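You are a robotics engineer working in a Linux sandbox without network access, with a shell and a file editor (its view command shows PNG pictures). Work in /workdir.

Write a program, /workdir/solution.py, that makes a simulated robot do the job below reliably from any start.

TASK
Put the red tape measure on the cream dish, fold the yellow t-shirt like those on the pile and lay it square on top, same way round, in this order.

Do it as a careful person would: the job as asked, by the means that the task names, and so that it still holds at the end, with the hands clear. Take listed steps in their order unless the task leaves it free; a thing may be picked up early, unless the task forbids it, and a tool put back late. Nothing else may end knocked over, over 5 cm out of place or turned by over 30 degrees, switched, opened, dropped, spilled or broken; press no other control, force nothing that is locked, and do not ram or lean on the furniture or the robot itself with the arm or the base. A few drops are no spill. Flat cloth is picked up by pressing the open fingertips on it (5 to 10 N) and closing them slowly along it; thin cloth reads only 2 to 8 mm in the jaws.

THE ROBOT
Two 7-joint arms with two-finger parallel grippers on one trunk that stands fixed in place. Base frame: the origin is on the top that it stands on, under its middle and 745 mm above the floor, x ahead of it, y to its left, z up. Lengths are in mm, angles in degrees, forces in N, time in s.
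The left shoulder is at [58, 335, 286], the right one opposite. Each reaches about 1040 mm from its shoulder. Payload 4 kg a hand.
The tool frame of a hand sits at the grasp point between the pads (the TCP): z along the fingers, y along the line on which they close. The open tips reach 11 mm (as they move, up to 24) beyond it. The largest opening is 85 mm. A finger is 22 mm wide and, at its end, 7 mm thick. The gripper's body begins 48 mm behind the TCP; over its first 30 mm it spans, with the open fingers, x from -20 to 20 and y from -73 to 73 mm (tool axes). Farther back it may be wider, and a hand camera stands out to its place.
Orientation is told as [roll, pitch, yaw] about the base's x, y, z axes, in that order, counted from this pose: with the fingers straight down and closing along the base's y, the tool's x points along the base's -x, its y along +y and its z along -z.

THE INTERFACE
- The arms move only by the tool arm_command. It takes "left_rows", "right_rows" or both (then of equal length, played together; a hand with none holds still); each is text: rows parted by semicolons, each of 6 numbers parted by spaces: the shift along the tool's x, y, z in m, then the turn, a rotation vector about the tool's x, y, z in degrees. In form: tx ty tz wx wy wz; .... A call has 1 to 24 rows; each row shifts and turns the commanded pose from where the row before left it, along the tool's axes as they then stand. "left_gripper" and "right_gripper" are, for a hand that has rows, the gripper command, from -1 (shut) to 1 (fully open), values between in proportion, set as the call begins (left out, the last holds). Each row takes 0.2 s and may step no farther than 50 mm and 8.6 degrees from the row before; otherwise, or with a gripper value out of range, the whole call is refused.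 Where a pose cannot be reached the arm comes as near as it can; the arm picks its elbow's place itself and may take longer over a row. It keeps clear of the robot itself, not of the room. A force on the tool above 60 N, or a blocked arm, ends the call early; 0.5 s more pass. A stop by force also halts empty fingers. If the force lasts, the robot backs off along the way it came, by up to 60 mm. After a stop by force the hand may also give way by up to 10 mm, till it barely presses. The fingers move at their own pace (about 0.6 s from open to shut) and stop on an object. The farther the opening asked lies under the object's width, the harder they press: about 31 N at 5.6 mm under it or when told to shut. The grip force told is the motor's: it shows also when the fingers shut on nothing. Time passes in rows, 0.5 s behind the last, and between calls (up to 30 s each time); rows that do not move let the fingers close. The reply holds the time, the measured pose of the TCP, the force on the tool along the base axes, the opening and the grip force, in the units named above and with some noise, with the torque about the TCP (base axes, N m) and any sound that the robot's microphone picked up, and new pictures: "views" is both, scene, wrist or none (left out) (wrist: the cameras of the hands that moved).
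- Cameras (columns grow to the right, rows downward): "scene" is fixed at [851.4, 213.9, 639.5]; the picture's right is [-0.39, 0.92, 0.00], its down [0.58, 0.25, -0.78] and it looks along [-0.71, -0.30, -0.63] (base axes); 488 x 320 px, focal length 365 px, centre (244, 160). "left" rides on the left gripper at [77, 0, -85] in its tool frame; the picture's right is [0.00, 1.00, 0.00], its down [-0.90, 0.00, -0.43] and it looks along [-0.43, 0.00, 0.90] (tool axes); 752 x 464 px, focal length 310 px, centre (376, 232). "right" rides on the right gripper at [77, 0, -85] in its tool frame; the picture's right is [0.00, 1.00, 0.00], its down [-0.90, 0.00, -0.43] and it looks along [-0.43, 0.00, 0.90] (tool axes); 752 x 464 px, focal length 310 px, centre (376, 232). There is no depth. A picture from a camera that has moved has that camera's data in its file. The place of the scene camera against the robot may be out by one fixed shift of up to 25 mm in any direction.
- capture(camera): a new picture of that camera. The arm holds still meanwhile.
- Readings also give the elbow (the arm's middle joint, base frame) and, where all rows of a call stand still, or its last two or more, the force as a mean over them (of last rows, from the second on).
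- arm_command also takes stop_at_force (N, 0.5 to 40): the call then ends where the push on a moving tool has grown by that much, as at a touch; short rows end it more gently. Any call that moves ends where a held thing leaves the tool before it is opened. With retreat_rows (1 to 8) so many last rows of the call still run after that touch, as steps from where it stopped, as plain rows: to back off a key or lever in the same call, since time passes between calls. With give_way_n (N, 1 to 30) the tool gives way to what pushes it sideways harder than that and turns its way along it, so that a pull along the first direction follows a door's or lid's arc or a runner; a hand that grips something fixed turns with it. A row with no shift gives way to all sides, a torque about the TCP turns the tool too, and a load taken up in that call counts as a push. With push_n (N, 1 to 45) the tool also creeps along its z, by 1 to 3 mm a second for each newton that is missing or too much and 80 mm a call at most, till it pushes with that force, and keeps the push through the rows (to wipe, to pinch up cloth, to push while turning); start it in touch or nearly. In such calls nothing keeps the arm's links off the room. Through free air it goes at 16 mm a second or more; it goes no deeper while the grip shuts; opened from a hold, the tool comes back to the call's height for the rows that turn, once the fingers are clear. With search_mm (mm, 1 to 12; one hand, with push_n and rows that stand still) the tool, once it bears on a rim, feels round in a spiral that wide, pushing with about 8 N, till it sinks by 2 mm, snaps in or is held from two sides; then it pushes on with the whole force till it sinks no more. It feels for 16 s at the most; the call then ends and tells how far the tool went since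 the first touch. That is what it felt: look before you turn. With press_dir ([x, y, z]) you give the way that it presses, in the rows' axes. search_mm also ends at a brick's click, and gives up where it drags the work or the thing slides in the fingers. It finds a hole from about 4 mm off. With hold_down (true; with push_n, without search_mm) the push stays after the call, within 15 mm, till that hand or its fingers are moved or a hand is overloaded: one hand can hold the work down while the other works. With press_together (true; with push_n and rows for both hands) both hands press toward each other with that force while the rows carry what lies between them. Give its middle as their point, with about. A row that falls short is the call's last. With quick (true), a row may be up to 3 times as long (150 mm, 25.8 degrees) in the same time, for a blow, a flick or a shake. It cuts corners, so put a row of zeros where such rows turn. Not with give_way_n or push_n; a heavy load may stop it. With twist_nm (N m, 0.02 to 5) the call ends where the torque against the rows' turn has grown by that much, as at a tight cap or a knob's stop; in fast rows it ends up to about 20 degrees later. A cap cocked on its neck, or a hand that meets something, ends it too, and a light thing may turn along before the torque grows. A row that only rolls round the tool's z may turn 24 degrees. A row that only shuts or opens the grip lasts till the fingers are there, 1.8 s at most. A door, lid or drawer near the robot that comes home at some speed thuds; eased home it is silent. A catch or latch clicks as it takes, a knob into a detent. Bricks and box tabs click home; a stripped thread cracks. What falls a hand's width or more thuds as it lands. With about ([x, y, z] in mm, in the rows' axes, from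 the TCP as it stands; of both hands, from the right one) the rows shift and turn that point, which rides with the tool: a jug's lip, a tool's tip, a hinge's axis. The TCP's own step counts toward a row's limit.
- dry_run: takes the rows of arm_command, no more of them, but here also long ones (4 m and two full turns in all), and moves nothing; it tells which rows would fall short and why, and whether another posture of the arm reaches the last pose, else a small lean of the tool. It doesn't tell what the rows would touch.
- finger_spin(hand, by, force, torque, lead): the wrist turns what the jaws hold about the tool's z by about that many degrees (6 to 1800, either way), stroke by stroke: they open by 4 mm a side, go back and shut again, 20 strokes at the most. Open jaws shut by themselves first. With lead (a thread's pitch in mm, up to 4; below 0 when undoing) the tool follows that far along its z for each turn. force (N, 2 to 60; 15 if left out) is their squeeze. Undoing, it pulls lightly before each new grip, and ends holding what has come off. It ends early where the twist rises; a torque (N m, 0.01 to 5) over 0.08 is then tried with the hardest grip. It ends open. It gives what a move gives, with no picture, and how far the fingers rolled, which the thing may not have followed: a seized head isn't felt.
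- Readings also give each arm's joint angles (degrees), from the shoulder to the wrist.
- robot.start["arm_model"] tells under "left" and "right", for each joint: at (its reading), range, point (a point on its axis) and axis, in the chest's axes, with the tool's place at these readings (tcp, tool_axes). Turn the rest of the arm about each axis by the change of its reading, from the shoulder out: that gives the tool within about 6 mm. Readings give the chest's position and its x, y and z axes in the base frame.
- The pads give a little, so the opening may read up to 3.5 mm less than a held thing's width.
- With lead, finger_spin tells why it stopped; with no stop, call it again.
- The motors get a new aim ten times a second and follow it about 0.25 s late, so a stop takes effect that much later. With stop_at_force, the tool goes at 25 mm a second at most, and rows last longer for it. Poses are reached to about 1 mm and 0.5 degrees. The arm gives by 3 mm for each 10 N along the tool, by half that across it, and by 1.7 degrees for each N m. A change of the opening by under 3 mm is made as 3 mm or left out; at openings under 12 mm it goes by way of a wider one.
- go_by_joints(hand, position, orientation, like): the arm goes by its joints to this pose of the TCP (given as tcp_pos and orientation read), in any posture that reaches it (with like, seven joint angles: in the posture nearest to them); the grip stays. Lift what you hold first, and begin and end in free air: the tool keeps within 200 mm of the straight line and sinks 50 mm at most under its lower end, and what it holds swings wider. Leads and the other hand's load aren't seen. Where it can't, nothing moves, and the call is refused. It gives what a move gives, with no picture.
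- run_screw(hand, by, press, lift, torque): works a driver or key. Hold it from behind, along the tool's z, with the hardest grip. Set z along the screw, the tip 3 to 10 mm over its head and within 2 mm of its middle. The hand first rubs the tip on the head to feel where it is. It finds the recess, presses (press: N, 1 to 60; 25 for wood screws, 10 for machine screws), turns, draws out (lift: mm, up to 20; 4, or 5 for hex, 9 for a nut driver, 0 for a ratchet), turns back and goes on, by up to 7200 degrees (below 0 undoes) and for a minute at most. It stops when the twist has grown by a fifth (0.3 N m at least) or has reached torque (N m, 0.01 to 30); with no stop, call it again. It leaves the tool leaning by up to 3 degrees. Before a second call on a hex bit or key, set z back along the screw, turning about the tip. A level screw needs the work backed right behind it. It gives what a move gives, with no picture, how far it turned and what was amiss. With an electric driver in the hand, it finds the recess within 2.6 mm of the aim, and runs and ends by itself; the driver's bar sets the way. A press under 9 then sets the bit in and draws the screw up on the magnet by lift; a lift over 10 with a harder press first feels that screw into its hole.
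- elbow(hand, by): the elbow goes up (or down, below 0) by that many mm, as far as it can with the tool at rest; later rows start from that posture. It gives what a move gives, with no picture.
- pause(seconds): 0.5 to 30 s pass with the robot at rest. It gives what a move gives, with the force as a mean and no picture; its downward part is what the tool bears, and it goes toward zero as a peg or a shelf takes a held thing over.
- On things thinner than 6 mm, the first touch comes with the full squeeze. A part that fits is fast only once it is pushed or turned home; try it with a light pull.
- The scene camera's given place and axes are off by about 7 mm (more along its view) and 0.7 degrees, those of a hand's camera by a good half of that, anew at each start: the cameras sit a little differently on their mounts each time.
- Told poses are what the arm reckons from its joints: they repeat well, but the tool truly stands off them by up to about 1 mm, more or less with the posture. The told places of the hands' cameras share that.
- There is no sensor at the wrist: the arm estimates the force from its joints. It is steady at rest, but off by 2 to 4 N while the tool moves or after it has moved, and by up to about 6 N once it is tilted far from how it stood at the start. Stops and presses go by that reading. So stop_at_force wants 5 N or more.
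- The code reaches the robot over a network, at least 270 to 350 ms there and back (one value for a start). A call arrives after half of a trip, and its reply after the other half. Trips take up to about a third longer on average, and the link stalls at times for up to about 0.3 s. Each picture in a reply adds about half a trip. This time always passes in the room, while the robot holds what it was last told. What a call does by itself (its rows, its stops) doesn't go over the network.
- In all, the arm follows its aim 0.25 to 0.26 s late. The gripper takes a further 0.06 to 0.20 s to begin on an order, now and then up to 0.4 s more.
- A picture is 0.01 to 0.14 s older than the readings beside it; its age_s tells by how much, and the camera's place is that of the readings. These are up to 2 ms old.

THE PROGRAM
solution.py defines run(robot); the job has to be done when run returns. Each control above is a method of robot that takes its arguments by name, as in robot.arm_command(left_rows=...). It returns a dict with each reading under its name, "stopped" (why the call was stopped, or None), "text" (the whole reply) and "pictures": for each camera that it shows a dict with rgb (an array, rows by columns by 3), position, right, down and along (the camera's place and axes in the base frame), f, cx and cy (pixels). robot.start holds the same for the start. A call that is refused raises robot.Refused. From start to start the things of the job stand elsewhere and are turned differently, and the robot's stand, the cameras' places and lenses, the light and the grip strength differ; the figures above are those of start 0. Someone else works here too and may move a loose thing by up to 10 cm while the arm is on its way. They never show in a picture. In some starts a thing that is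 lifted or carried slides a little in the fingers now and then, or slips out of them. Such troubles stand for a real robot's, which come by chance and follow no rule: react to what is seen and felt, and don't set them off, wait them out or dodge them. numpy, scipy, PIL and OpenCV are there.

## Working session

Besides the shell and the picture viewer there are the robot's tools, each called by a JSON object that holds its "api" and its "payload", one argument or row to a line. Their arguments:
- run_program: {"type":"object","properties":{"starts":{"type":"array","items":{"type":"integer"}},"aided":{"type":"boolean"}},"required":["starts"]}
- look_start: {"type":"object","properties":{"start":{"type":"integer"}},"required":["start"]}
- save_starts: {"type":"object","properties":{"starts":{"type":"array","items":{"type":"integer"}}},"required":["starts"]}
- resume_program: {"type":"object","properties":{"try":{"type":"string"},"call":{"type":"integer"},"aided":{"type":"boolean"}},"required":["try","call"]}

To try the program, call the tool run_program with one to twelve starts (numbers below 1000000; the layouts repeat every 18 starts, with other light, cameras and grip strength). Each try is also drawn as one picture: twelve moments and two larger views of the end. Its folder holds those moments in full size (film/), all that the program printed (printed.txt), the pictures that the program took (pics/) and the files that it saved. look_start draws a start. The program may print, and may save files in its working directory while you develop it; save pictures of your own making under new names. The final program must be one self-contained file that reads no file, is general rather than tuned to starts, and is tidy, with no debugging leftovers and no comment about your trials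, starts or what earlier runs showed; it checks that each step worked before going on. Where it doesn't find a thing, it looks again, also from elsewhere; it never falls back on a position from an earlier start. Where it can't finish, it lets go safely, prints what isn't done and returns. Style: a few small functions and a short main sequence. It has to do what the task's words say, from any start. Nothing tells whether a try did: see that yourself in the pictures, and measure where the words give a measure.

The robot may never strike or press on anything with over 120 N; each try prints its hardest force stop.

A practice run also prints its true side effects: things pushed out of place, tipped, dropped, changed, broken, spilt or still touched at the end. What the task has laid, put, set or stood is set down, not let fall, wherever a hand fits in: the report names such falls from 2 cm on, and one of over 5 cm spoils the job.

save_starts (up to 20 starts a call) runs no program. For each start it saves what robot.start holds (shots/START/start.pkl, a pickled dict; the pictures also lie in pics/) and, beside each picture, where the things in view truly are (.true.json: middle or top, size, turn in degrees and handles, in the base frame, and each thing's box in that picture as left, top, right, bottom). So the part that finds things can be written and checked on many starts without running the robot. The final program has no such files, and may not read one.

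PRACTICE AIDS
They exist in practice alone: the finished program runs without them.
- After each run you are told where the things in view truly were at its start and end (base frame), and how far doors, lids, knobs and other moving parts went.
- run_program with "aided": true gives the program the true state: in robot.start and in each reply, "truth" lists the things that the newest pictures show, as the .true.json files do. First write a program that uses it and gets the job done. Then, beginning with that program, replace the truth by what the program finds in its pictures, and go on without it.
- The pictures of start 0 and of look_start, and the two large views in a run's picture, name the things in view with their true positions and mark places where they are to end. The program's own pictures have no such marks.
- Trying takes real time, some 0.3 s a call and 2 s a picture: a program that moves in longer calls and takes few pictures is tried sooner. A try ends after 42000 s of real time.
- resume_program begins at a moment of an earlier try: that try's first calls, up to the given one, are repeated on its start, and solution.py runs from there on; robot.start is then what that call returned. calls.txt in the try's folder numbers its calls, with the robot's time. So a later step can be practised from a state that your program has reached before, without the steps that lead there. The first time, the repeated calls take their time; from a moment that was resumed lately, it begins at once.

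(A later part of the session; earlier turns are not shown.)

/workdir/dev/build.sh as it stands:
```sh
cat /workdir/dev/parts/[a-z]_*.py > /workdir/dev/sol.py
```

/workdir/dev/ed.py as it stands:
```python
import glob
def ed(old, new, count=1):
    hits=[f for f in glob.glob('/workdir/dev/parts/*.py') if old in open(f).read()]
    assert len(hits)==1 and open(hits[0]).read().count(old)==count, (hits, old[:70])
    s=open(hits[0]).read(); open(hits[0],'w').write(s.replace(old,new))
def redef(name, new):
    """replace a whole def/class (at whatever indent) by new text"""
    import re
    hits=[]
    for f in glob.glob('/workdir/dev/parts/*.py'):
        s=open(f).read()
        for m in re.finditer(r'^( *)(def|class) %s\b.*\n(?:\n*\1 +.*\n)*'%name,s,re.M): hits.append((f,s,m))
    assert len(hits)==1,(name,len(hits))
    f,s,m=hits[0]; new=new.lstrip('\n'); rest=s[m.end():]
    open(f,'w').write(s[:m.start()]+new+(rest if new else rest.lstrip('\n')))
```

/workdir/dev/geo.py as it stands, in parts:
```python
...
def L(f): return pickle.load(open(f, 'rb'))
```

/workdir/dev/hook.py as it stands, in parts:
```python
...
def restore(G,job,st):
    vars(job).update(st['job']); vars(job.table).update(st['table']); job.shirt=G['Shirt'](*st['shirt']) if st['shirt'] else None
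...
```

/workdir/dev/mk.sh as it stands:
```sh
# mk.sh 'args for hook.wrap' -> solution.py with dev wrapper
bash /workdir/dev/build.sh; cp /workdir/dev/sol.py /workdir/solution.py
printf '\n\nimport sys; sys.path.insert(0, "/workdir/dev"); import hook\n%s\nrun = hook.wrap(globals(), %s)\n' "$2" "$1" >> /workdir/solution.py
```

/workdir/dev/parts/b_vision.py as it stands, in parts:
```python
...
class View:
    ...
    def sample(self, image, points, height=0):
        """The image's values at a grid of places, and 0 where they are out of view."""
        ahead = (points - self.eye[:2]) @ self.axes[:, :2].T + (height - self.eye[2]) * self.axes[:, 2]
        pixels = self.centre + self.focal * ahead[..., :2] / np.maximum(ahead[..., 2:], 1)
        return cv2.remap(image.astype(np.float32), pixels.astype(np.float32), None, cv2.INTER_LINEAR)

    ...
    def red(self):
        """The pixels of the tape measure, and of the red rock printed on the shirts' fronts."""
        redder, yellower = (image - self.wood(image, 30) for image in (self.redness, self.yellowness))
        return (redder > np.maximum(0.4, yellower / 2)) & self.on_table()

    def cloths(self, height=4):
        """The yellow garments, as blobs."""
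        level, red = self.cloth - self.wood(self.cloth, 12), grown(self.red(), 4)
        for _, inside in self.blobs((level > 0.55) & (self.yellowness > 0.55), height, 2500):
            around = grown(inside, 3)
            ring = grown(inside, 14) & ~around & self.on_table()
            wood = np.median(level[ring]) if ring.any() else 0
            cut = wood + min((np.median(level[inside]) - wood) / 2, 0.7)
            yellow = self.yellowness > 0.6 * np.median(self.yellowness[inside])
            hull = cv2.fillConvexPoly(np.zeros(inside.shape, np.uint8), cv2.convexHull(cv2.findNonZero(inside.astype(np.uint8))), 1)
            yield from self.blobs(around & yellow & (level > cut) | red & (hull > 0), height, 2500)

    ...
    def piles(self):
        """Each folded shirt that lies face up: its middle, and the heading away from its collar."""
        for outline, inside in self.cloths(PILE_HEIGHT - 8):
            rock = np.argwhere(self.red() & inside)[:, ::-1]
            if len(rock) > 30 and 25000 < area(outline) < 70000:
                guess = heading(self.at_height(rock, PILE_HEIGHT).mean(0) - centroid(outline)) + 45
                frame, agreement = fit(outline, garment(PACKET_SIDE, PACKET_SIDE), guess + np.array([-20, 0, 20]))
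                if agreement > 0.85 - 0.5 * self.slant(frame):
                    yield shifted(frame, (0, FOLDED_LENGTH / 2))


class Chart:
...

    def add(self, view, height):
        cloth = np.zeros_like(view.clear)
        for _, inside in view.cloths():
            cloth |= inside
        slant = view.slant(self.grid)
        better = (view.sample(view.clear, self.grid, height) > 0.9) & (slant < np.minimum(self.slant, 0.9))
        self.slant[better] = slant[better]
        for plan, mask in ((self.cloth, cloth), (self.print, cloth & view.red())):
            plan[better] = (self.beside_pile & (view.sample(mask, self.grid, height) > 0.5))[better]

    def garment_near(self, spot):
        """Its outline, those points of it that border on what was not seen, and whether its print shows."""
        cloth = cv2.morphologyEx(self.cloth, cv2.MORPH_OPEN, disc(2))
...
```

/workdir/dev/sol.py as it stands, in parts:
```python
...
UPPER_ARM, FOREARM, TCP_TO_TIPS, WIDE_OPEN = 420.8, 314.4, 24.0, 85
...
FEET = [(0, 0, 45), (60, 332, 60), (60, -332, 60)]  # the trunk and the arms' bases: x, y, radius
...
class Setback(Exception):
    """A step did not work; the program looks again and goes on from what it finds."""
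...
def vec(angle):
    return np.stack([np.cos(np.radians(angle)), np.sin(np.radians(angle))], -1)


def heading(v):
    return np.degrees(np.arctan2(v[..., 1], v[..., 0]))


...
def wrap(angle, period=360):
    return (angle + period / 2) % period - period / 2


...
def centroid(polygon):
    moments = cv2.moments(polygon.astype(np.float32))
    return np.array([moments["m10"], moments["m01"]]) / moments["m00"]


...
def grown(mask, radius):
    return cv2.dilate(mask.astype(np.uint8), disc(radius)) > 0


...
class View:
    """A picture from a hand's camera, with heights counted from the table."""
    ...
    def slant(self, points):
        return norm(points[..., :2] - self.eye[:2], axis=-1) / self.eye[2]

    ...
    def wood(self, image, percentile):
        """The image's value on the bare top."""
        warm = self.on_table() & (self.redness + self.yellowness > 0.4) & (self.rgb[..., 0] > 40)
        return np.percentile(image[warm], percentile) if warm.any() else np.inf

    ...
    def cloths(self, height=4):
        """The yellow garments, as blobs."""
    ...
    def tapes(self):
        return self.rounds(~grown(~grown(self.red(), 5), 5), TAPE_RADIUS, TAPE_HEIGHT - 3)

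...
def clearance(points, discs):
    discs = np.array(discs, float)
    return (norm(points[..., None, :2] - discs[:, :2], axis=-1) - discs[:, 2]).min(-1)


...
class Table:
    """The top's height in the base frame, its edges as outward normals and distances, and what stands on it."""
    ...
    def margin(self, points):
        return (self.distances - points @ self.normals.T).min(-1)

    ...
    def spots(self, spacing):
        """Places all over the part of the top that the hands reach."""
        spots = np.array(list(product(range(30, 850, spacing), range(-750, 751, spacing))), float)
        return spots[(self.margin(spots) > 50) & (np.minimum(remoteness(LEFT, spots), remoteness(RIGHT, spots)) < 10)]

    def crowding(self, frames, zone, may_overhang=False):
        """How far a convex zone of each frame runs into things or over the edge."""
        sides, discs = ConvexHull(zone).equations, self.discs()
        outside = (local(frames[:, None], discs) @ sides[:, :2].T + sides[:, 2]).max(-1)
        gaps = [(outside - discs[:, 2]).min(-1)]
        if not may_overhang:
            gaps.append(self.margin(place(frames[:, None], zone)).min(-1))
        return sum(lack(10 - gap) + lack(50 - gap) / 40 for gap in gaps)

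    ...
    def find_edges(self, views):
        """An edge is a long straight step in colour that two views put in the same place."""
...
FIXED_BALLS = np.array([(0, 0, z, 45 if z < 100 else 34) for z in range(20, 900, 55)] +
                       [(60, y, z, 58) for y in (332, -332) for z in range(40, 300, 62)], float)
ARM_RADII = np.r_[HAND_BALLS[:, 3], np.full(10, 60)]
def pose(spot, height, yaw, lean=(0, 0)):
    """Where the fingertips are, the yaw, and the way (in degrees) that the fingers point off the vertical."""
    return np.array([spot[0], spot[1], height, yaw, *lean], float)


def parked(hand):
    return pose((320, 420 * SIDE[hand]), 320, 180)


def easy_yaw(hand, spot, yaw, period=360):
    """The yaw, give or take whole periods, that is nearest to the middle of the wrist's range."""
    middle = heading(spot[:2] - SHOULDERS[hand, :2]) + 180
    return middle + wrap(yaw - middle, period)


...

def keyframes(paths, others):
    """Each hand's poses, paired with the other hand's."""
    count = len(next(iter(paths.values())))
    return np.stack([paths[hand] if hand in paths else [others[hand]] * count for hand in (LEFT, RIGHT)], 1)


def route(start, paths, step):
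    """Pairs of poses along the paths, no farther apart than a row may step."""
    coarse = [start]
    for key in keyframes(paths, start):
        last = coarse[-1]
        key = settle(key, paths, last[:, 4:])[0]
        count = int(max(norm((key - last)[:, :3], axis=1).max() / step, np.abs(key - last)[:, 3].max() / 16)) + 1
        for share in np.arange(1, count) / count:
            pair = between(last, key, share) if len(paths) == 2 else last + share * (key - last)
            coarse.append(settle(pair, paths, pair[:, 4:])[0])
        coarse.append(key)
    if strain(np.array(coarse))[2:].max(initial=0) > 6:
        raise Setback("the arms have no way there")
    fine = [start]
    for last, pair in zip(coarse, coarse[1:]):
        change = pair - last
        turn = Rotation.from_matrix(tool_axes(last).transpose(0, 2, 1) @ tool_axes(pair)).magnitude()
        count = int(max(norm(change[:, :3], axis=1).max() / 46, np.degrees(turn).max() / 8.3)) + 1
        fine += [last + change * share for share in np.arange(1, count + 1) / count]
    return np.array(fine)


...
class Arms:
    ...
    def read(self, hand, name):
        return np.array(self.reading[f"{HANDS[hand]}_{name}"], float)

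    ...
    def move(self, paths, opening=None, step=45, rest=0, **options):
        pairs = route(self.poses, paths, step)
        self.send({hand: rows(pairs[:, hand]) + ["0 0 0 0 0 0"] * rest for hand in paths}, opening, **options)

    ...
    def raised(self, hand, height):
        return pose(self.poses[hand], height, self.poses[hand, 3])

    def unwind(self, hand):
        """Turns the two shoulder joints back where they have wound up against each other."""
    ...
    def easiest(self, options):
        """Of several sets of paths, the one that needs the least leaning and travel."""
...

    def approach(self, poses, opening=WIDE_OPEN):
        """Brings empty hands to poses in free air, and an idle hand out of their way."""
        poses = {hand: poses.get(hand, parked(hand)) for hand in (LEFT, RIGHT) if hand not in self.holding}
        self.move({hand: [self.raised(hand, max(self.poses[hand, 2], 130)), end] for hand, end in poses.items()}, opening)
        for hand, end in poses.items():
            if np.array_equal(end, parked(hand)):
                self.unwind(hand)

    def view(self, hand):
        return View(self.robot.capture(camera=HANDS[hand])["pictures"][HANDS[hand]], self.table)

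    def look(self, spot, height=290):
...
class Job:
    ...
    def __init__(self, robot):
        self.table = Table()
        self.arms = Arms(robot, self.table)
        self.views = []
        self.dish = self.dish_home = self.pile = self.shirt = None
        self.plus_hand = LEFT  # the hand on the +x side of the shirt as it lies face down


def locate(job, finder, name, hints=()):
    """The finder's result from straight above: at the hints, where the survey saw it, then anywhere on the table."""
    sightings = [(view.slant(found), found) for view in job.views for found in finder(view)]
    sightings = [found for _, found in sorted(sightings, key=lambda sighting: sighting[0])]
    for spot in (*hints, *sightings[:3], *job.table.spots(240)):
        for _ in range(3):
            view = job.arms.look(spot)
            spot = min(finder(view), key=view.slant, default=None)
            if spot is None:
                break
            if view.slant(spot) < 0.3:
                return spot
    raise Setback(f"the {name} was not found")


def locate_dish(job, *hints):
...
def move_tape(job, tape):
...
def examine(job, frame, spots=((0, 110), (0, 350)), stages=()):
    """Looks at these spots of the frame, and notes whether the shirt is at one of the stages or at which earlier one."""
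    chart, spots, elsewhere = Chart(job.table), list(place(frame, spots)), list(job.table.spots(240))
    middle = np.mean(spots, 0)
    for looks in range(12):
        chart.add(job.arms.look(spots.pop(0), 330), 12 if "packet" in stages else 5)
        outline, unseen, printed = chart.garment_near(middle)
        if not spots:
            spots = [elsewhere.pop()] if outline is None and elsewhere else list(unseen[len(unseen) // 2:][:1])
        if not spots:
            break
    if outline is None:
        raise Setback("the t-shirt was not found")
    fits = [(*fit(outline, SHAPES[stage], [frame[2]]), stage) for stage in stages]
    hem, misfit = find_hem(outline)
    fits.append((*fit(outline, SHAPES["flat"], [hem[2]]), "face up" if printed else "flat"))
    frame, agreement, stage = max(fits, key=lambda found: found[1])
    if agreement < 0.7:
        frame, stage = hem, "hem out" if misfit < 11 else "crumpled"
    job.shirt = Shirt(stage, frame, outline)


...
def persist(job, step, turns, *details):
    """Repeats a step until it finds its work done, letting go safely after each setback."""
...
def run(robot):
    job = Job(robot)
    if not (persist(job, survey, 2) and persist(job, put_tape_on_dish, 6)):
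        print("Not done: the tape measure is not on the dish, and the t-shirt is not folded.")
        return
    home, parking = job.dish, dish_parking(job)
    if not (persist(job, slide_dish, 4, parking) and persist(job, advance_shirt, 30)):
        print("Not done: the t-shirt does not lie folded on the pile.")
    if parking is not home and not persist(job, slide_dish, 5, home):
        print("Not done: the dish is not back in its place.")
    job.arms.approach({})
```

```bash
cd /workdir/dev; cat >> geo.py <<'E'
def P(f):
    """picture dict from a runs/*/pics/*.png"""
    d={k:(np.array(v) if isinstance(v,list) else v) for k,v in json.load(open(f[:-4]+'.json')).items()}; d['rgb']=cv2.imread(f)[...,::-1].copy(); return d
E
cat > t5.py <<'E'
import sys, glob, time; sys.path.insert(0,'/workdir/dev')
from sol import *
from geo import L, truth, project
for s in (0,1,3,4,5,6,7,10,11,13,15,17):
    tb=Table(); ps=[L(f) for f in sorted(glob.glob(f'/workdir/runs/008_start{s}/p*.pkl'))if 'start_' not in f.split('/')[-1]]; tr=ps[-1]['truth']; tb.z=tr['cream dish']['foot_top_z'][0]; vs=[View(p,tb) for p in ps]; tb.find_edges(vs[:6])
    out={'P':[], 'H':[]}
    for v in vs:
        for o,ins in v.cloths(30):
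            c=centroid(o); k='P' if norm(c-tr['folded yellow t-shirt']['centre'][:2])<50 else 'H' if norm(c-tr['yellow t-shirt']['centre'][:2])<50 else None
            if k and v.slant(c)<0.8:
                r=v.redness-np.median(v.redness[ins]); y=v.yellowness/np.median(v.yellowness[ins]); core=~grown(~ins,3)
                out[k].append([np.percentile(r[core],96),np.percentile(r[core],99.5),np.percentile(y[core],2),np.median(v.redness[ins]),v.wood(v.redness,30),v.wood(v.yellowness,30),np.median(v.yellowness[ins])])
    print(s,'P',np.round(np.min(out['P'],0)[:2],2),np.round(np.max(out['P'],0)[2:],2),'H',np.round(np.max(out['H'],0)[:2],2),np.round(np.min(out['H'],0)[2],2))
E
python3 t5.py
```

```text
0 P [0.45 0.56] [0.26 0.45 0.47 0.18 1.13] H [0.07 0.09] 0.74
1 P [0.54 0.64] [0.25 0.42 0.42 0.36 1.65] H [0.11 0.17] 0.74
3 P [0.59 0.67] [0.21 0.4  0.53 0.42 2.15] H [0.06 0.12] 0.78
4 P [0.59 0.67] [0.16 0.37 0.37 0.18 1.27] H [0.06 0.09] 0.73
5 P [0.52 0.59] [0.28 0.44 0.42 0.31 1.46] H [0.08 0.12] 0.75
6 P [0.49 0.6 ] [0.24 0.51 0.3  0.37 1.13] H [0.06 0.08] 0.76
7 P [0.02 0.12] [0.88 0.31 0.32 0.58 0.87] H [0.06 0.09] 0.72
10 P [0.54 0.57] [0.39 0.44 0.42 0.39 0.89] H [0.12 0.17] 0.74
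11 P [0.46 0.52] [0.32 0.33 0.31 0.86 1.12] H [0.12 0.21] 0.75
13 P [0.54 0.63] [0.21 0.46 0.44 0.27 1.76] H [0.06 0.09] 0.76
15 P [0.49 0.58] [0.24 0.32 0.22 0.57 1.54] H [0.04 0.07] 0.78
17 P [0.05 0.53] [0.72 0.43 0.27 0.56 1.4 ] H [0.16 0.26] 0.63
```

```bash
cd /workdir/dev; python3 - <<'E'
from ed import *
ed('''    def cloths(self, height=4):''','''    def rock(self, cloth):
        """The pixels of a shirt that belong to the rock in its print."""
        return cloth & (self.redness > np.median(self.redness[cloth]) + 0.33)

    def cloths(self, height=4):''')
ed("rock = np.argwhere(self.red() & inside)[:, ::-1]","rock = np.argwhere(self.rock(inside))[:, ::-1]")
ed("if agreement > 0.85 - 0.5 * self.slant(frame):","if agreement > 0.5:")
redef('add','''
    def add(self, view, height):
        cloth, rock = np.zeros((2, *view.clear.shape), bool)
        for _, inside in view.cloths():
            cloth |= inside
            rock |= view.rock(inside)
        slant = view.slant(self.grid)
        better = (view.sample(view.clear, self.grid, height) > 0.9) & (slant < np.minimum(self.slant, 0.9))
        self.slant[better] = slant[better]
        for plan, mask in ((self.cloth, cloth), (self.print, rock)):
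            plan[better] = (self.beside_pile & (view.sample(mask, self.grid, height) > 0.5))[better]
''')
redef('locate','''
def locate(job, finder, name, hints=()):
    """The finder's result from straight above: at the hints, where the survey saw it, then anywhere on the table."""
    sightings = [(view.slant(found), found) for view in job.views for found in finder(view)]
    sightings = [found for _, found in sorted(sightings, key=lambda sighting: sighting[0])]
    for spot in (*hints, *sightings[:3], *job.table.lookouts()):
        for _ in range(3):
            aim, view = spot, job.arms.look(spot)
            spot = min(finder(view), key=view.slant, default=None)
            if spot is None:
                break
            if norm(spot[:2] - aim[:2]) < 20:
                return spot
    raise Setback(f"the {name} was not found")
''')
ed('''    def crowding(self, frames''','''    def lookouts(self):
        return [spot for spot in np.array(list(product((250.0, 520.0), (0, 280, -280, 560, -560)))) if self.margin(spot) > -50]

    def crowding(self, frames''')
ed("list(job.table.spots(240))","job.table.lookouts()")
redef('look','''
    def look(self, spot, height=330):
        """A view of the spot from straight above, or from as near to that as the robot's own body allows."""
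        spot = np.array(spot[:2], float)
        while clearance(spot, FEET) < 95 or spot[0] < 90:
            spot[0] += 10
        options = [{hand: [pose(spot, height, easy_yaw(hand, spot, yaw))]}
                   for hand in (LEFT, RIGHT) if hand not in self.holding for yaw in range(0, 360, 45)]
        (hand, path), = self.easiest(options).items()
        self.approach({hand: path[0]})
        return self.view(hand)
''')
ed("job.arms.look(spots.pop(0), 330)","job.arms.look(spots.pop(0))")
ed('''def keyframes(paths, others):''','''def detour(start, end):
    """A path that bows out in front of the trunk and the shoulders."""
    path = start + (end - start) * np.array([0, 0.12, 0.35, 0.65, 0.88, 1])[:, None]
    limits = [stop[0] + 4 * np.abs(path[:, 1] - stop[1]) for stop in (start, end)]
    path[:, 0] = np.maximum(path[:, 0], np.min(limits, 0).clip(max=250))
    return path


def keyframes(paths, others):''')
ed("self.move({hand: [self.raised(hand, max(self.poses[hand, 2], 130)), end] for hand, end in poses.items()}, opening)",
   "self.move({hand: detour(self.raised(hand, max(self.poses[hand, 2], 130)), end) for hand, end in poses.items()}, opening)")
ed("[(60, y, z, 58) for y in (332, -332) for z in range(40, 300, 62)]","[(60, y, z, 58 if z < 200 else 80) for y in (332, -332) for z in range(40, 300, 62)]")
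ed('''        self.views = []
''','''        self.views, self.last_stages = [], []
''')
ed('''    if not (persist(job, slide_dish, 4, parking) and persist(job, advance_shirt, 30)):''','''    if parking is not home:
        persist(job, slide_dish, 4, parking)
    if not persist(job, advance_shirt, 30):''')
E
cd ..; bash dev/mk.sh 'stop=lambda n,job: n=="unfold"'; python3 -c "import solution"
```

```text
(no output)
```

```bash
cd /workdir/dev; python3 - <<'E'
from ed import *
redef('detour','''
def detour(start, end, hands):
    """Paths from one pair of poses to another that bow out in front of the trunk and the shoulders."""
    pairs = np.array([between(start, end, share, hands) for share in (0, 0.12, 0.35, 0.65, 0.88, 1)])
    limits = [stop[:, 0] + 4 * np.abs(pairs[..., 1] - stop[:, 1]) for stop in (start, end)]
    pairs[..., 0] = np.maximum(pairs[..., 0], np.min(limits, 0).clip(max=250))
    return {hand: pairs[:, hand] for hand in hands}
''')
redef('between','''
def between(start, end, share, hands):
    """Part of the way from one pair of poses to another; if both hands move, the line between them turns evenly."""
    pair = start + share * (end - start)
    if len(hands) == 2:
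        lines = np.array([start[LEFT, :2] - start[RIGHT, :2], end[LEFT, :2] - end[RIGHT, :2]])
        weights = np.array([1 - share, share])
        half = weights @ norm(lines, axis=1) / 2 * vec(90 + weights @ wrap(heading(lines) - 90))
        pair[:, :2] = pair[:, :2].mean(0) + [half, -half]
    return pair
''')
ed("pair = between(last, key, share) if len(paths) == 2 else last + share * (key - last)","pair = between(last, key, share, paths)")
redef('approach','''
    def approach(self, poses, opening=WIDE_OPEN):
        """Brings empty hands to poses in free air, and an idle hand out of their way."""
        empty = [hand for hand in (LEFT, RIGHT) if hand not in self.holding]
        start, end = self.poses.copy(), self.poses.copy()
        for hand in empty:
            start[hand], end[hand] = self.raised(hand, max(start[hand, 2], 130)), poses.get(hand, parked(hand))
        self.move(detour(start, end, empty), opening)
        for hand in set(empty) - set(poses):
            self.unwind(hand)
''')
E
cd ..; bash dev/mk.sh 'stop=lambda n,job: n=="unfold"'; python3 -c "import solution"
cat > dev/sl.sh <<'E'
# short log: sl.sh runprefix
for d in /workdir/runs/$1*; do echo "#### $(basename $d)"; grep -E '^(==|->|Setback|CRASH|Not done|REFUSED|[A-Za-z]*Error|  File)|STOP |NOTE' $d/log.txt | grep -v 'as much as' | cut -c1-${2:-170} | tail -${3:-60}; done
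E
```

```text
(no output)
```

{"api": "run_program", "payload": {
  "starts": [0,1,2,3,4,5,7,10,11,13,15,17],
  "aided": true
}}

```text
start 0: the program ran to its end; ended at 319 s after 160 calls; force stops 0; side effects: none; picture: runs/024_start0/film.png
truly, at the start (base frame, mm): red tape measure middle [476.0, 21.0, 5.0], turned -172.0 degrees; cream dish middle [348.0, 204.0, 7.0], turned 157.0 degrees; yellow t-shirt middle [255.0, -157.0, 20.0], its own corners (two of the hem, then the upper outer ends) [[254.0, -138.0, -4.0], [213.0, -191.0, -4.0], [188.0, -225.0, 0.0], [299.0, -69.0, -4.0]], the middle of its top edge [148.0, -200.0, -4.0], 24% lying open; folded yellow t-shirt middle [689.0, 294.0, 43.0]; folded yellow t-shirt middle [685.0, 299.0, 24.0]; folded yellow t-shirt middle [685.0, 291.0, 4.0]
truly, at the end (base frame, mm): red tape measure middle [345.0, 204.0, 10.0], turned -172.0 degrees; cream dish middle [348.0, 204.0, 7.0], turned 157.0 degrees; yellow t-shirt middle [255.0, -157.0, 20.0], its own corners (two of the hem, then the upper outer ends) [[254.0, -138.0, -4.0], [213.0, -191.0, -4.0], [188.0, -225.0, 0.0], [299.0, -69.0, -4.0]], the middle of its top edge [148.0, -200.0, -4.0], 24% lying open; shallow palm tray middle [447.0, 675.0, 17.0], turned 41.0 degrees; folded yellow t-shirt middle [689.0, 294.0, 43.0]; folded yellow t-shirt middle [685.0, 299.0, 24.0]

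start 1: the program ran to its end; ended at 333 s after 172 calls; force stops 0; side effects: none; picture: runs/024_start1/film.png
truly, at the start (base frame, mm): red tape measure middle [450.0, 95.0, 4.0], turned -93.0 degrees; cream dish middle [339.0, 229.0, 6.0], turned -112.0 degrees; yellow t-shirt middle [207.0, -80.0, 19.0], its own corners (two of the hem, then the upper outer ends) [[205.0, -61.0, -5.0], [171.0, -119.0, -5.0], [150.0, -156.0, -1.0], [239.0, 14.0, -5.0]], the middle of its top edge [107.0, -137.0, -5.0], 23% lying open; folded yellow t-shirt middle [603.0, 283.0, 42.0]; folded yellow t-shirt middle [600.0, 289.0, 23.0]; folded yellow t-shirt middle [599.0, 280.0, 3.0]
truly, at the end (base frame, mm): red tape measure middle [337.0, 218.0, 9.0], turned -92.0 degrees; cream dish middle [339.0, 227.0, 6.0], turned -111.0 degrees; yellow t-shirt middle [207.0, -80.0, 19.0], its own corners (two of the hem, then the upper outer ends) [[205.0, -61.0, -5.0], [171.0, -119.0, -5.0], [150.0, -156.0, -1.0], [239.0, 14.0, -5.0]], the middle of its top edge [107.0, -137.0, -5.0], 23% lying open; shallow palm tray middle [459.0, 621.0, 16.0], turned 37.0 degrees; folded yellow t-shirt middle [603.0, 283.0, 42.0]; folded yellow t-shirt middle [600.0, 289.0, 23.0]; folded yellow t-shirt middle [599.0, 280.0, 3.0]

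start 2: the program ran to its end; ended at 309 s after 155 calls; force stops 0; side effects: none; picture: runs/024_start2/film.png
truly, at the start (base frame, mm): red tape measure middle [329.0, 73.0, 2.0], turned 110.0 degrees; cream dish middle [439.0, 384.0, 4.0], turned 151.0 degrees; yellow t-shirt middle [206.0, -153.0, 17.0], its own corners (two of the hem, then the upper outer ends) [[203.0, -134.0, -7.0], [170.0, -193.0, -7.0], [150.0, -230.0, -3.0], [236.0, -59.0, -7.0]], the middle of its top edge [107.0, -212.0, -7.0], 24% lying open; folded yellow t-shirt middle [628.0, 214.0, 40.0]; folded yellow t-shirt middle [624.0, 219.0, 21.0]; folded yellow t-shirt middle [624.0, 210.0, 1.0]; shallow palm tray middle [455.0, 630.0, 14.0], turned 35.0 degrees
truly, at the end (base frame, mm): red tape measure middle [434.0, 379.0, 7.0], turned 110.0 degrees; cream dish middle [438.0, 381.0, 4.0], turned 151.0 degrees; yellow t-shirt middle [206.0, -153.0, 17.0], its own corners (two of the hem, then the upper outer ends) [[203.0, -134.0, -7.0], [170.0, -193.0, -7.0], [150.0, -230.0, -3.0], [236.0, -59.0, -7.0]], the middle of its top edge [107.0, -212.0, -7.0], 24% lying open; shallow palm tray middle [455.0, 630.0, 14.0], turned 35.0 degrees

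start 3: the program ran to its end; ended at 213 s after 107 calls; force stops 0; side effects: none; picture: runs/024_start3/film.png
truly, at the start (base frame, mm): red tape measure middle [372.0, -95.0, 8.0], turned 83.0 degrees; cream dish middle [353.0, 138.0, 10.0], turned 109.0 degrees; yellow t-shirt middle [199.0, -105.0, 24.0], its own corners (two of the hem, then the upper outer ends) [[193.0, -88.0, -1.0], [170.0, -150.0, -1.0], [156.0, -190.0, 3.0], [214.0, -8.0, -1.0]], the middle of its top edge [111.0, -179.0, -1.0], 24% lying open; folded yellow t-shirt middle [557.0, 324.0, 46.0]; folded yellow t-shirt middle [553.0, 329.0, 27.0]; folded yellow t-shirt middle [555.0, 321.0, 7.0]
truly, at the end (base frame, mm): red tape measure middle [351.0, 139.0, 13.0], turned 89.0 degrees; cream dish middle [355.0, 137.0, 10.0], turned 109.0 degrees; yellow t-shirt middle [199.0, -105.0, 24.0], its own corners (two of the hem, then the upper outer ends) [[193.0, -88.0, -1.0], [170.0, -150.0, -1.0], [156.0, -190.0, 3.0], [214.0, -8.0, -1.0]], the middle of its top edge [111.0, -179.0, -1.0], 24% lying open

start 4: the program ran to its end; ended at 325 s after 160 calls; force stops 0; side effects: none; picture: runs/024_start4/film.png
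truly, at the start (base frame, mm): red tape measure middle [351.0, 433.0, 7.0], turned -95.0 degrees; cream dish middle [312.0, 270.0, 8.0], turned 74.0 degrees; yellow t-shirt middle [143.0, -129.0, 22.0], its own corners (two of the hem, then the upper outer ends) [[138.0, -111.0, -2.0], [111.0, -172.0, -2.0], [95.0, -211.0, 2.0], [163.0, -32.0, -2.0]], the middle of its top edge [50.0, -197.0, -2.0], 24% lying open; folded yellow t-shirt middle [606.0, 319.0, 45.0]; folded yellow t-shirt middle [600.0, 322.0, 26.0]; folded yellow t-shirt middle [604.0, 314.0, 6.0]; shallow palm tray middle [301.0, 655.0, 19.0], turned 47.0 degrees
truly, at the end (base frame, mm): red tape measure middle [311.0, 269.0, 12.0], turned -97.0 degrees; cream dish middle [312.0, 270.0, 8.0], turned 74.0 degrees; yellow t-shirt middle [143.0, -129.0, 22.0], its own corners (two of the hem, then the upper outer ends) [[138.0, -111.0, -2.0], [111.0, -172.0, -2.0], [95.0, -211.0, 2.0], [163.0, -32.0, -2.0]], the middle of its top edge [50.0, -197.0, -2.0], 24% lying open; folded yellow t-shirt middle [606.0, 319.0, 45.0]; folded yellow t-shirt middle [600.0, 322.0, 26.0]; shallow palm tray middle [301.0, 655.0, 19.0], turned 47.0 degrees; folded yellow t-shirt middle [604.0, 314.0, 6.0]

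start 5: the program ran to its end; ended at 356 s after 171 calls; force stops 0; side effects: none; picture: runs/024_start5/film.png
truly, at the start (base frame, mm): red tape measure middle [218.0, 134.0, 10.0], turned -77.0 degrees; cream dish middle [326.0, 53.0, 12.0], turned 81.0 degrees; yellow t-shirt middle [121.0, -114.0, 25.0], its own corners (two of the hem, then the upper outer ends) [[113.0, -97.0, 1.0], [95.0, -161.0, 1.0], [84.0, -202.0, 5.0], [128.0, -16.0, 1.0]], the middle of its top edge [38.0, -193.0, 1.0], 24% lying open; folded yellow t-shirt middle [446.0, 302.0, 48.0]; folded yellow t-shirt middle [441.0, 306.0, 29.0]; folded yellow t-shirt middle [443.0, 298.0, 9.0]
truly, at the end (base frame, mm): red tape measure middle [333.0, 55.0, 15.0], turned -77.0 degrees; cream dish middle [326.0, 53.0, 12.0], turned 81.0 degrees; yellow t-shirt middle [121.0, -114.0, 25.0], its own corners (two of the hem, then the upper outer ends) [[113.0, -97.0, 1.0], [95.0, -161.0, 1.0], [84.0, -202.0, 5.0], [128.0, -16.0, 1.0]], the middle of its top edge [38.0, -193.0, 1.0], 24% lying open; folded yellow t-shirt middle [446.0, 302.0, 48.0]; folded yellow t-shirt middle [441.0, 306.0, 29.0]; folded yellow t-shirt middle [443.0, 298.0, 9.0]

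start 7: the program ran to its end; ended at 118 s after 53 calls; force stops 0; side effects: none; picture: runs/024_start7/film.png
truly, at the start (base frame, mm): red tape measure middle [139.0, 54.0, 8.0], turned 175.0 degrees; cream dish middle [38.0, 175.0, 10.0], turned -84.0 degrees; yellow t-shirt middle [206.0, -114.0, 24.0], its own corners (two of the hem, then the upper outer ends) [[187.0, -113.0, 0.0], [237.0, -158.0, 0.0], [268.0, -186.0, 4.0], [120.0, -65.0, -1.0]], the middle of its top edge [241.0, -224.0, 0.0], 24% lying open
truly, at the end (base frame, mm): red tape measure middle [139.0, 54.0, 8.0], turned 175.0 degrees; cream dish middle [38.0, 175.0, 10.0], turned -84.0 degrees; yellow t-shirt middle [206.0, -114.0, 24.0], its own corners (two of the hem, then the upper outer ends) [[187.0, -113.0, 0.0], [237.0, -158.0, 0.0], [268.0, -186.0, 4.0], [120.0, -65.0, -1.0]], the middle of its top edge [241.0, -224.0, 0.0], 24% lying open; folded yellow t-shirt middle [194.0, 525.0, 47.0]; folded yellow t-shirt middle [187.0, 525.0, 27.0]; folded yellow t-shirt middle [195.0, 521.0, 8.0]

start 10: the program ran to its end; ended at 103 s after 47 calls; force stops 0; side effects: none; picture: runs/024_start10/film.png
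truly, at the start (base frame, mm): red tape measure middle [226.0, 211.0, 9.0], turned 126.0 degrees; cream dish middle [38.0, 201.0, 11.0], turned -81.0 degrees; yellow t-shirt middle [223.0, -185.0, 25.0], its own corners (two of the hem, then the upper outer ends) [[204.0, -182.0, 0.0], [249.0, -231.0, 1.0], [278.0, -262.0, 5.0], [142.0, -127.0, 0.0]], the middle of its top edge [248.0, -297.0, 1.0], 24% lying open; folded yellow t-shirt middle [283.0, 410.0, 48.0]; folded yellow t-shirt middle [277.0, 411.0, 28.0]; folded yellow t-shirt middle [283.0, 405.0, 9.0]
truly, at the end (base frame, mm): red tape measure middle [39.0, 201.0, 14.0], turned 130.0 degrees; cream dish middle [39.0, 202.0, 11.0], turned -81.0 degrees; yellow t-shirt middle [223.0, -185.0, 25.0], its own corners (two of the hem, then the upper outer ends) [[204.0, -182.0, 0.0], [249.0, -231.0, 1.0], [278.0, -262.0, 5.0], [142.0, -127.0, 0.0]], the middle of its top edge [248.0, -297.0, 1.0], 24% lying open; folded yellow t-shirt middle [283.0, 410.0, 48.0]; folded yellow t-shirt middle [277.0, 411.0, 28.0]; folded yellow t-shirt middle [283.0, 405.0, 9.0]

start 11: the program ran to its end; ended at 238 s after 120 calls; force stops 0; side effects: none; picture: runs/024_start11/film.png
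truly, at the start (base frame, mm): red tape measure middle [388.0, -2.0, 3.0], turned -95.0 degrees; cream dish middle [330.0, 186.0, 4.0], turned 43.0 degrees; yellow t-shirt middle [182.0, -80.0, 18.0], its own corners (two of the hem, then the upper outer ends) [[169.0, -65.0, -6.0], [170.0, -132.0, -6.0], [171.0, -174.0, -2.0], [161.0, 17.0, -7.0]], the middle of its top edge [125.0, -180.0, -6.0], 24% lying open; folded yellow t-shirt middle [587.0, 361.0, 41.0]; folded yellow t-shirt middle [583.0, 365.0, 21.0]; folded yellow t-shirt middle [585.0, 357.0, 2.0]
truly, at the end (base frame, mm): red tape measure middle [432.0, 481.0, 8.0], turned -103.0 degrees; cream dish middle [435.0, 496.0, 4.0], turned 32.0 degrees; yellow t-shirt middle [182.0, -80.0, 18.0], its own corners (two of the hem, then the upper outer ends) [[169.0, -65.0, -6.0], [170.0, -132.0, -6.0], [171.0, -174.0, -2.0], [161.0, 17.0, -7.0]], the middle of its top edge [125.0, -180.0, -6.0], 24% lying open; folded yellow t-shirt middle [587.0, 361.0, 41.0]; folded yellow t-shirt middle [583.0, 365.0, 21.0]; shallow palm tray middle [347.0, 658.0, 15.0], turned 47.0 degrees

start 13: the program ran to its end; ended at 482 s after 223 calls; force stops 0; side effects: none; picture: runs/024_start13/film.png
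truly, at the start (base frame, mm): red tape measure middle [363.0, 380.0, 3.0], turned -46.0 degrees; cream dish middle [345.0, 124.0, 5.0], turned -52.0 degrees; yellow t-shirt middle [159.0, -57.0, 18.0], its own corners (two of the hem, then the upper outer ends) [[155.0, -38.0, -6.0], [128.0, -99.0, -6.0], [111.0, -138.0, -2.0], [180.0, 40.0, -6.0]], the middle of its top edge [67.0, -124.0, -6.0], 24% lying open; folded yellow t-shirt middle [623.0, 371.0, 41.0]; folded yellow t-shirt middle [618.0, 375.0, 22.0]; folded yellow t-shirt middle [620.0, 367.0, 2.0]; shallow palm tray middle [346.0, 711.0, 15.0], turned 45.0 degrees
truly, at the end (base frame, mm): red tape measure middle [348.0, 122.0, 8.0], turned -45.0 degrees; cream dish middle [345.0, 124.0, 5.0], turned -52.0 degrees; yellow t-shirt middle [159.0, -57.0, 18.0], its own corners (two of the hem, then the upper outer ends) [[155.0, -38.0, -6.0], [128.0, -99.0, -6.0], [111.0, -138.0, -2.0], [180.0, 40.0, -6.0]], the middle of its top edge [67.0, -124.0, -6.0], 24% lying open; folded yellow t-shirt middle [623.0, 371.0, 41.0]; folded yellow t-shirt middle [618.0, 375.0, 22.0]; folded yellow t-shirt middle [620.0, 367.0, 2.0]; shallow palm tray middle [346.0, 711.0, 15.0], turned 45.0 degrees

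start 15: the program ran to its end; ended at 98 s after 46 calls; force stops 0; side effects: none; picture: runs/024_start15/film.png
truly, at the start (base frame, mm): red tape measure middle [295.0, 275.0, 1.0], turned -143.0 degrees; cream dish middle [311.0, 460.0, 2.0], turned 123.0 degrees; yellow t-shirt middle [130.0, -78.0, 16.0], its own corners (two of the hem, then the upper outer ends) [[123.0, -60.0, -8.0], [103.0, -124.0, -8.0], [91.0, -164.0, -4.0], [140.0, 21.0, -8.0]], the middle of its top edge [45.0, -155.0, -8.0], 24% lying open; folded yellow t-shirt middle [668.0, 324.0, 39.0]; shallow palm tray middle [425.0, 704.0, 13.0], turned 36.0 degrees; folded yellow t-shirt middle [665.0, 329.0, 20.0]; folded yellow t-shirt middle [665.0, 320.0, 0.0]
truly, at the end (base frame, mm): red tape measure middle [308.0, 456.0, 6.0], turned -144.0 degrees; cream dish middle [311.0, 460.0, 2.0], turned 123.0 degrees; yellow t-shirt middle [130.0, -78.0, 16.0], its own corners (two of the hem, then the upper outer ends) [[123.0, -60.0, -8.0], [103.0, -124.0, -8.0], [91.0, -164.0, -4.0], [140.0, 21.0, -8.0]], the middle of its top edge [45.0, -155.0, -8.0], 24% lying open; shallow palm tray middle [425.0, 704.0, 13.0], turned 36.0 degrees

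start 17: the program ran to its end; ended at 476 s after 212 calls; force stops 0; side effects: none; picture: runs/024_start17/film.png
truly, at the start (base frame, mm): red tape measure middle [94.0, -175.0, 8.0], turned 144.0 degrees; cream dish middle [504.0, -161.0, 10.0], turned 139.0 degrees; yellow t-shirt middle [200.0, 107.0, 24.0], its own corners (two of the hem, then the upper outer ends) [[215.0, 95.0, 0.0], [200.0, 160.0, 0.0], [190.0, 201.0, 4.0], [241.0, 17.0, -1.0]], the middle of its top edge [234.0, 217.0, 0.0], 24% lying open; folded yellow t-shirt middle [190.0, -509.0, 47.0]; shallow palm tray middle [615.0, -548.0, 21.0], turned -88.0 degrees; folded yellow t-shirt middle [196.0, -510.0, 27.0]; folded yellow t-shirt middle [190.0, -505.0, 8.0]
truly, at the end (base frame, mm): red tape measure middle [502.0, -159.0, 13.0], turned 154.0 degrees; cream dish middle [504.0, -162.0, 10.0], turned 139.0 degrees; yellow t-shirt middle [200.0, 107.0, 24.0], its own corners (two of the hem, then the upper outer ends) [[215.0, 95.0, 0.0], [200.0, 160.0, 0.0], [190.0, 201.0, 4.0], [241.0, 17.0, -1.0]], the middle of its top edge [234.0, 217.0, 0.0], 24% lying open; shallow palm tray middle [615.0, -548.0, 21.0], turned -88.0 degrees; folded yellow t-shirt middle [190.0, -509.0, 47.0]
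```

```bash
cd /workdir; cat > dev/sl.sh <<'E'
# short log: sl.sh runprefix [width] [lines]  (repeats are collapsed)
for d in /workdir/runs/$1*; do echo "#### $(basename $d)"; grep -E '^(==|->|Setback|CRASH|Not done|REFUSED|[A-Za-z]*Error|  File)|STOP |NOTE' $d/log.txt | grep -v 'as much as' | grep -Ev "${4:-^XXX}" | cut -c1-${2:-170} | uniq | head -${3:-60}; done
E
bash dev/sl.sh 024_start0 150 30;  bash dev/sl.sh 024 110 12 'found (dish|tape)|== survey|move_tape' | tail -n +14
```

```text
#### 024_start0
== survey call 0 t=0 real=0
-> found pile [680, 294, -44] err [-9, 0]
-> found dish [341, 204] err [-7, 0]
-> found tape measure [474, 27] err [-2, 6]
-> shirt crumpled [489, -427, 129] agree 0.00 hem 25.3 area 34 open 0.24 pic#12
-> table z -6.9 [45, 135, -135, -45] [1200, 275, 259, 448] [-5.0, 18.0]
-> found dish [343, 209] err [-5, 5]
-> found tape measure [474, 27] err [-2, 6]
== move_tape call 32 t=71 real=85
-> found dish [343, 208] err [-5, 4]
Setback: the tape measure was not found
-> found dish [341, 204] err [-7, 0]
Setback: the tape measure was not found
-> found dish [341, 204] err [-7, 0]
Setback: the tape measure was not found
-> found dish [342, 204] err [-6, 0]
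Setback: the tape measure was not found
-> found dish [341, 204] err [-7, 0]
Setback: the tape measure was not found
Not done: the tape measure is not on the dish, and the t-shirt is not folded.
-> found pile [283, 404, -1] err [0, -6]
-> shirt crumpled [524, -16, 207] agree 0.00 hem 23.0 area 36 open 0.24 pic#12
-> table z -2.3 [0, 90, 180, -90] [447, 767, 280, 551] [-1.0, 23.0]
-> site tail_need [233, -559, 80] 0.0
-> site hem_out_need [-14, -323, 0] 2.9
-> site flat_need [396, 154, 248] 13.7
-> site tail_need [376, -254, 120] 0.0
-> site hem_out_need [-14, -323, 0] 2.9
-> site flat_need [392, 162, 249] 13.6
-> parking [34, 197] [34, 197]
== unfold call 47 t=103 real=111
#### 024_start11
-> found pile [586, 354, -28] err [-1, -7]
-> shirt crumpled [522, -164, 162] agree 0.00 hem 26.5 area 34 open 0.24 pic#12
-> table z -8.8 [51, 141, -129, -39] [1200, 249, 319, 463] [-7.0, 16.0]
Setback: the tape measure was not found
-> site tail_need [513, -207, 140] 0.0
-> site hem_out_need [123, 155, 312] 17.2
-> site flat_need [497, -191, 149] 10.8
-> site tail_need [307, -239, 100] 0.0
-> site hem_out_need [83, 211, 332] 0.0
-> site flat_need [488, -106, 132] 4.5
-> parking [326, 184] [435, 495]
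== slide_dish call 108 t=212 real=206
#### 024_start13
-> found pile [623, 372, -33] err [0, 1]
-> shirt crumpled [453, -260, 144] agree 0.00 hem 24.0 area 33 open 0.24 pic#12
-> table z -8.6 [50, 140, -130, -40] [1200, 317, 288, 408] [-7.0, 16.0]
Setback: the tape measure was not found
Not done: the tape measure is not on the dish, and the t-shirt is not folded.
#### 024_start15
-> found pile [666, 325, -47] err [-2, 1]
-> shirt crumpled [457, -238, 153] agree 0.00 hem 25.4 area 32 open 0.24 pic#12
-> table z -10.6 [40, 130, -140, -50] [1200, 379, 270, 344] [-9.0, 14.0]
-> site tail_need [147, -87, 40] 0.0
-> site hem_out_need [172, 386, 303] 0.0
-> site flat_need [468, -102, 124] 5.1
-> site tail_need [273, -159, 80] 0.0
-> site hem_out_need [115, 355, 317] 0.0
-> site flat_need [469, -103, 125] 5.1
-> parking [310, 459] [310, 459]
== unfold call 46 t=98 real=107
#### 024_start17
-> found pile [196, -509, 181] err [6, 0]
-> shirt crumpled [-158, 108, -3] agree 0.00 hem 26.2 area 33 open 0.24 pic#12
-> table z -3.0 [6, 96, -174, -84] [665, 439, 48, 787] [-2.0, 22.0]
Setback: the tape measure was not found
Not done: the tape measure is not on the dish, and the t-shirt is not folded.
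#### 024_start2
-> found pile [620, 211, -47] err [-8, -3]
-> shirt crumpled [456, -395, 133] agree 0.00 hem 24.3 area 35 open 0.24 pic#12
-> table z -9.3 [39, 129, -141, -51] [1200, 319, 301, 407] [-8.0, 15.0]
Setback: the tape measure was not found
Not done: the tape measure is not on the dish, and the t-shirt is not folded.
#### 024_start3
-> found pile [550, 321, -38] err [-7, -3]
-> shirt crumpled [495, -292, 145] agree 0.00 hem 24.4 area 35 open 0.24 pic#12
-> table z -1.9 [40, 130, -140, -49] [1200, 292, 305, 434] [-2.0, 21.0]
Setback: the tape measure was not found
  97 t=195  l:[319,417,344][-2,0,-180] F[0,2,0] w85.1 r:[251,-284,353][0,0,180] F[-1,0,-2] w85.1 STOP stopped 
Setback: stopped in row 7 (left hand): the arm was blocked (upper arm on something outside); the commanded pos
  102 t=204  l:[363,32,351][0,0,135] F[-1,1,-1] w85.1 r:[317,-420,342][0,0,180] F[-1,0,0] w85.1  NOTE left han
Setback: an arm fell short
  107 t=213  l:[362,30,352][0,0,135] F[0,1,-2] w85.1 r:[317,-421,342][0,0,-180] F[-1,-1,-1] w85.1  NOTE left h
Setback: an arm fell short
Not done: the tape measure is not on the dish, and the t-shirt is not folded.
#### 024_start4
-> found pile [603, 317, -20] err [-3, -2]
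-> shirt crumpled [433, -325, 144] agree 0.00 hem 24.1 area 34 open 0.24 pic#12
-> table z -4.9 [51, 141, -129, -39] [879, 285, 347, 427] [-3.0, 20.0]
Setback: the tape measure was not found
Not done: the tape measure is not on the dish, and the t-shirt is not folded.
#### 024_start5
-> found pile [446, 304, -30] err [0, 2]
-> shirt crumpled [443, -271, 151] agree 0.00 hem 23.4 area 36 open 0.24 pic#12
-> table z 0.1 [50, 140, -130, -40] [816, 334, 1200, 398] [0.0, 23.0]
Setback: the tape measure was not found
Not done: the tape measure is not on the dish, and the t-shirt is not folded.
#### 024_start7
-> found pile [192, 522, 10] err [-2, -3]
Setback: the tape measure was not found
Setback: the pile was not found
Not done: the tape measure is not on the dish, and the t-shirt is not folded.
```

```bash
cd /workdir; cat >> dev/geo.py <<'E'
import glob, re
def pics(run):
    """captured pictures of a try, 1-based like pic# in the log"""
    return [None]+[f for f in sorted(glob.glob(f'/workdir/runs/{run}/pics/*.png'),key=lambda f:int(f.split('/')[-1].split('_')[0])) if not f.split('/')[-1].startswith('000')]
def job_at(G,f):
    import hook
    class J: pass
    j=J(); j.table=G['Table'](); hook.restore(G,j,L(f)); return j
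def sheet(I,cols,out='/workdir/dev/v.png'):
    H=max(i.shape[0] for i in I); W=max(i.shape[1] for i in I); I=[np.pad(i,((0,H-i.shape[0]),(0,W-i.shape[1]),(0,0))) for i in I]
    I=I+[I[0]*0]*(-len(I)%cols); cv2.imwrite(out,np.vstack([np.hstack(I[i:i+cols]) for i in range(0,len(I),cols)]))
E
sed -n '/== move_tape/,/Setback/p' runs/024_start0/log.txt | cut -c1-130 | head -24; sed -n '88,125p' runs/024_start3/log.txt | cut -c1-330 | tail -22
cat > dev/t5.py <<'E'
import sys, glob, time; sys.path.insert(0,'/workdir/dev')
from sol import *
from geo import *
I=[]
for s in (0,1,2,3,4,5,7,10,11,13,15,17):
    run=f'024_start{s}'; log=open(f'/workdir/runs/{run}/log.txt').read()
    if s==7: n=int(re.search(r'found dish.*?pic#(\d+)',log,re.S)[1]); j=job_at(globals(),sorted(glob.glob(f'/workdir/runs/{run}/s*_survey.pkl'))[-1])
    else: n=int(re.search(r'== move_tape.*?pic#.*?pic#(\d+)',log,re.S)[1]); j=job_at(globals(),glob.glob(f'/workdir/runs/{run}/s*_move_tape.pkl')[0])
    v=View(P(pics(run)[n]),j.table); im=v.rgb[...,::-1].copy(); m=im.copy(); m[v.red()]=(255,0,255)
    print(s,[np.round(t) for t in v.tapes()],v.wood(v.redness,30),v.wood(v.yellowness,30))
    I.append(cv2.resize(np.hstack([im[90:210,316:436],m[90:210,316:436]]),None,fx=1.6,fy=1.6))
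sheet(I,4)
E
python3 dev/t5.py
```

```text
== move_tape call 32 t=71 real=85
  33 t=74  l:[474,27,207][0,0,150] F[1,1,1] w85.3 r:[320,-420,338][0,0,180] F[-1,-1,0] w84.8 
  34 pic#16 left
  35 t=77  l:[474,24,47][0,0,150] F[0,0,2] w80.4 
  36 t=79  l:[473,24,22][0,0,150] F[0,0,2] w80.4 stop_at_force 
  37 t=80  l:[473,25,22][0,0,150] F[0,0,2] w51.7 
  38 t=83  l:[342,209,55][0,0,150] F[0,0,1] w51.7 
  39 t=86  l:[344,208,27][0,-2,150] F[2,1,2] w51.7 stop_at_force STOP stopped in row 12 (left hand): the force on the tool changed
  40 t=88  l:[344,208,27][0,-2,150] F[2,2,0] w66.4 
  41 t=91  l:[342,207,348][0,0,135] F[1,1,-2] w85.3 r:[320,-420,336][0,0,180] F[0,0,0] w84.8 
  42 pic#17 left
-> found dish [343, 208] err [-5, 4]
  43 t=94  l:[344,208,347][0,0,135] F[0,1,-1] w85.3 r:[320,-419,338][0,0,-180] F[-2,-3,-1] w85.3 
  44 pic#18 left
  45 t=99  l:[472,26,347][0,0,135] F[0,1,-1] w85.3 r:[320,-420,337][0,0,180] F[0,-1,-1] w85.3 
  46 pic#19 left
  47 t=101  l:[478,24,347][0,0,135] F[1,1,0] w85.3 r:[320,-420,337][0,0,180] F[0,0,0] w84.8 
  48 pic#20 left
  49 t=106  l:[251,0,347][0,0,135] F[1,1,-1] w85.3 r:[320,-420,337][0,0,-180] F[0,-2,1] w85.3 
  50 pic#21 left
  51 t=109  l:[251,280,347][0,0,180] F[1,1,0] w85.3 r:[320,-419,336][0,0,-180] F[-1,-1,0] w84.8 
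  52 pic#22 left
  53 t=113  l:[319,418,338][0,0,-180] F[2,1,-2] w85.3 r:[249,-281,348][0,0,-180] F[0,-2,0] w85.3 
  54 pic#23 right
  90 pic#41 left
  91 t=185  l:[364,-97,353][0,0,135] F[1,0,-2] w85.1 r:[320,-420,342][0,0,180] F[-1,0,0] w85.1 
  92 pic#42 left
  93 t=188  l:[250,-1,352][0,0,135] F[0,0,0] w85.1 r:[320,-420,342][0,0,180] F[-1,0,-2] w85.1 
  94 pic#43 left
  95 t=192  l:[250,281,352][0,0,180] F[0,0,-1] w85.1 r:[320,-420,342][0,0,-180] F[-1,1,-2] w85.1 
  96 pic#44 left
  97 t=195  l:[319,417,344][-2,0,-180] F[0,2,0] w85.1 r:[251,-284,353][0,0,180] F[-1,0,-2] w85.1 STOP stopped in row 7 (left hand): the arm was blocked (upper arm on something outside); the commanded pose is now the measured one
Setback: stopped in row 7 (left hand): the arm was blocked (upper arm on something outside); the commanded pose is now the measured one
  98 t=198  l:[348,135,354][0,0,135] F[0,2,-2] w85.1 r:[320,-420,343][0,0,180] F[-2,2,0] w85.1 
  99 pic#45 left
-> found dish [349, 138] err [-6, 1]
  100 t=201  l:[350,139,352][0,0,135] F[0,2,-1] w85.1 r:[320,-420,342][0,0,180] F[-2,1,0] w85.1 
  101 pic#46 left
  102 t=204  l:[363,32,351][0,0,135] F[-1,1,-1] w85.1 r:[317,-420,342][0,0,180] F[-1,0,0] w85.1  NOTE left hand out of reach, approached as far as the arm can: row 5 (row 5: joint 1 at its end (1 is at the shoulder); short by 15.0 mm and 0.0 degrees)
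Setback: an arm fell short
  103 t=207  l:[349,139,353][0,0,135] F[1,1,0] w85.1 r:[320,-420,342][0,0,180] F[-2,-1,0] w85.1 
  104 pic#47 left
-> found dish [350, 138] err [-5, 1]
  105 t=210  l:[349,138,352][0,0,135] F[1,1,-1] w85.1 r:[320,-420,343][0,0,-180] F[-2,-1,-2] w85.1 
  106 pic#48 left
  107 t=213  l:[362,30,352][0,0,135] F[0,1,-2] w85.1 r:[317,-421,342][0,0,-180] F[-1,-1,-1] w85.1  NOTE left hand out of reach, approached as far as the arm can: row 5 (row 5: joint 1 at its end (1 is at the shoulder); short by 12.0 mm and 0.0 degrees)
0 [] 0.4659399 0.17878123
1 [] 0.41905212 0.35801888
2 [] 0.32382488 0.14557919
3 [] 0.49165535 0.42134333
4 [] 0.37079343 0.1757079
5 [] 0.43018007 0.258564
7 [] 0.3274293 0.5728852
10 [array([ 40., 193.])] 0.42182016 0.38025656
11 [] 0.31544495 0.8493624
13 [] 0.42985106 0.2575348
15 [array([308., 458.])] 0.21923208 0.54785573
17 [] 0.26845315 0.5430718
```

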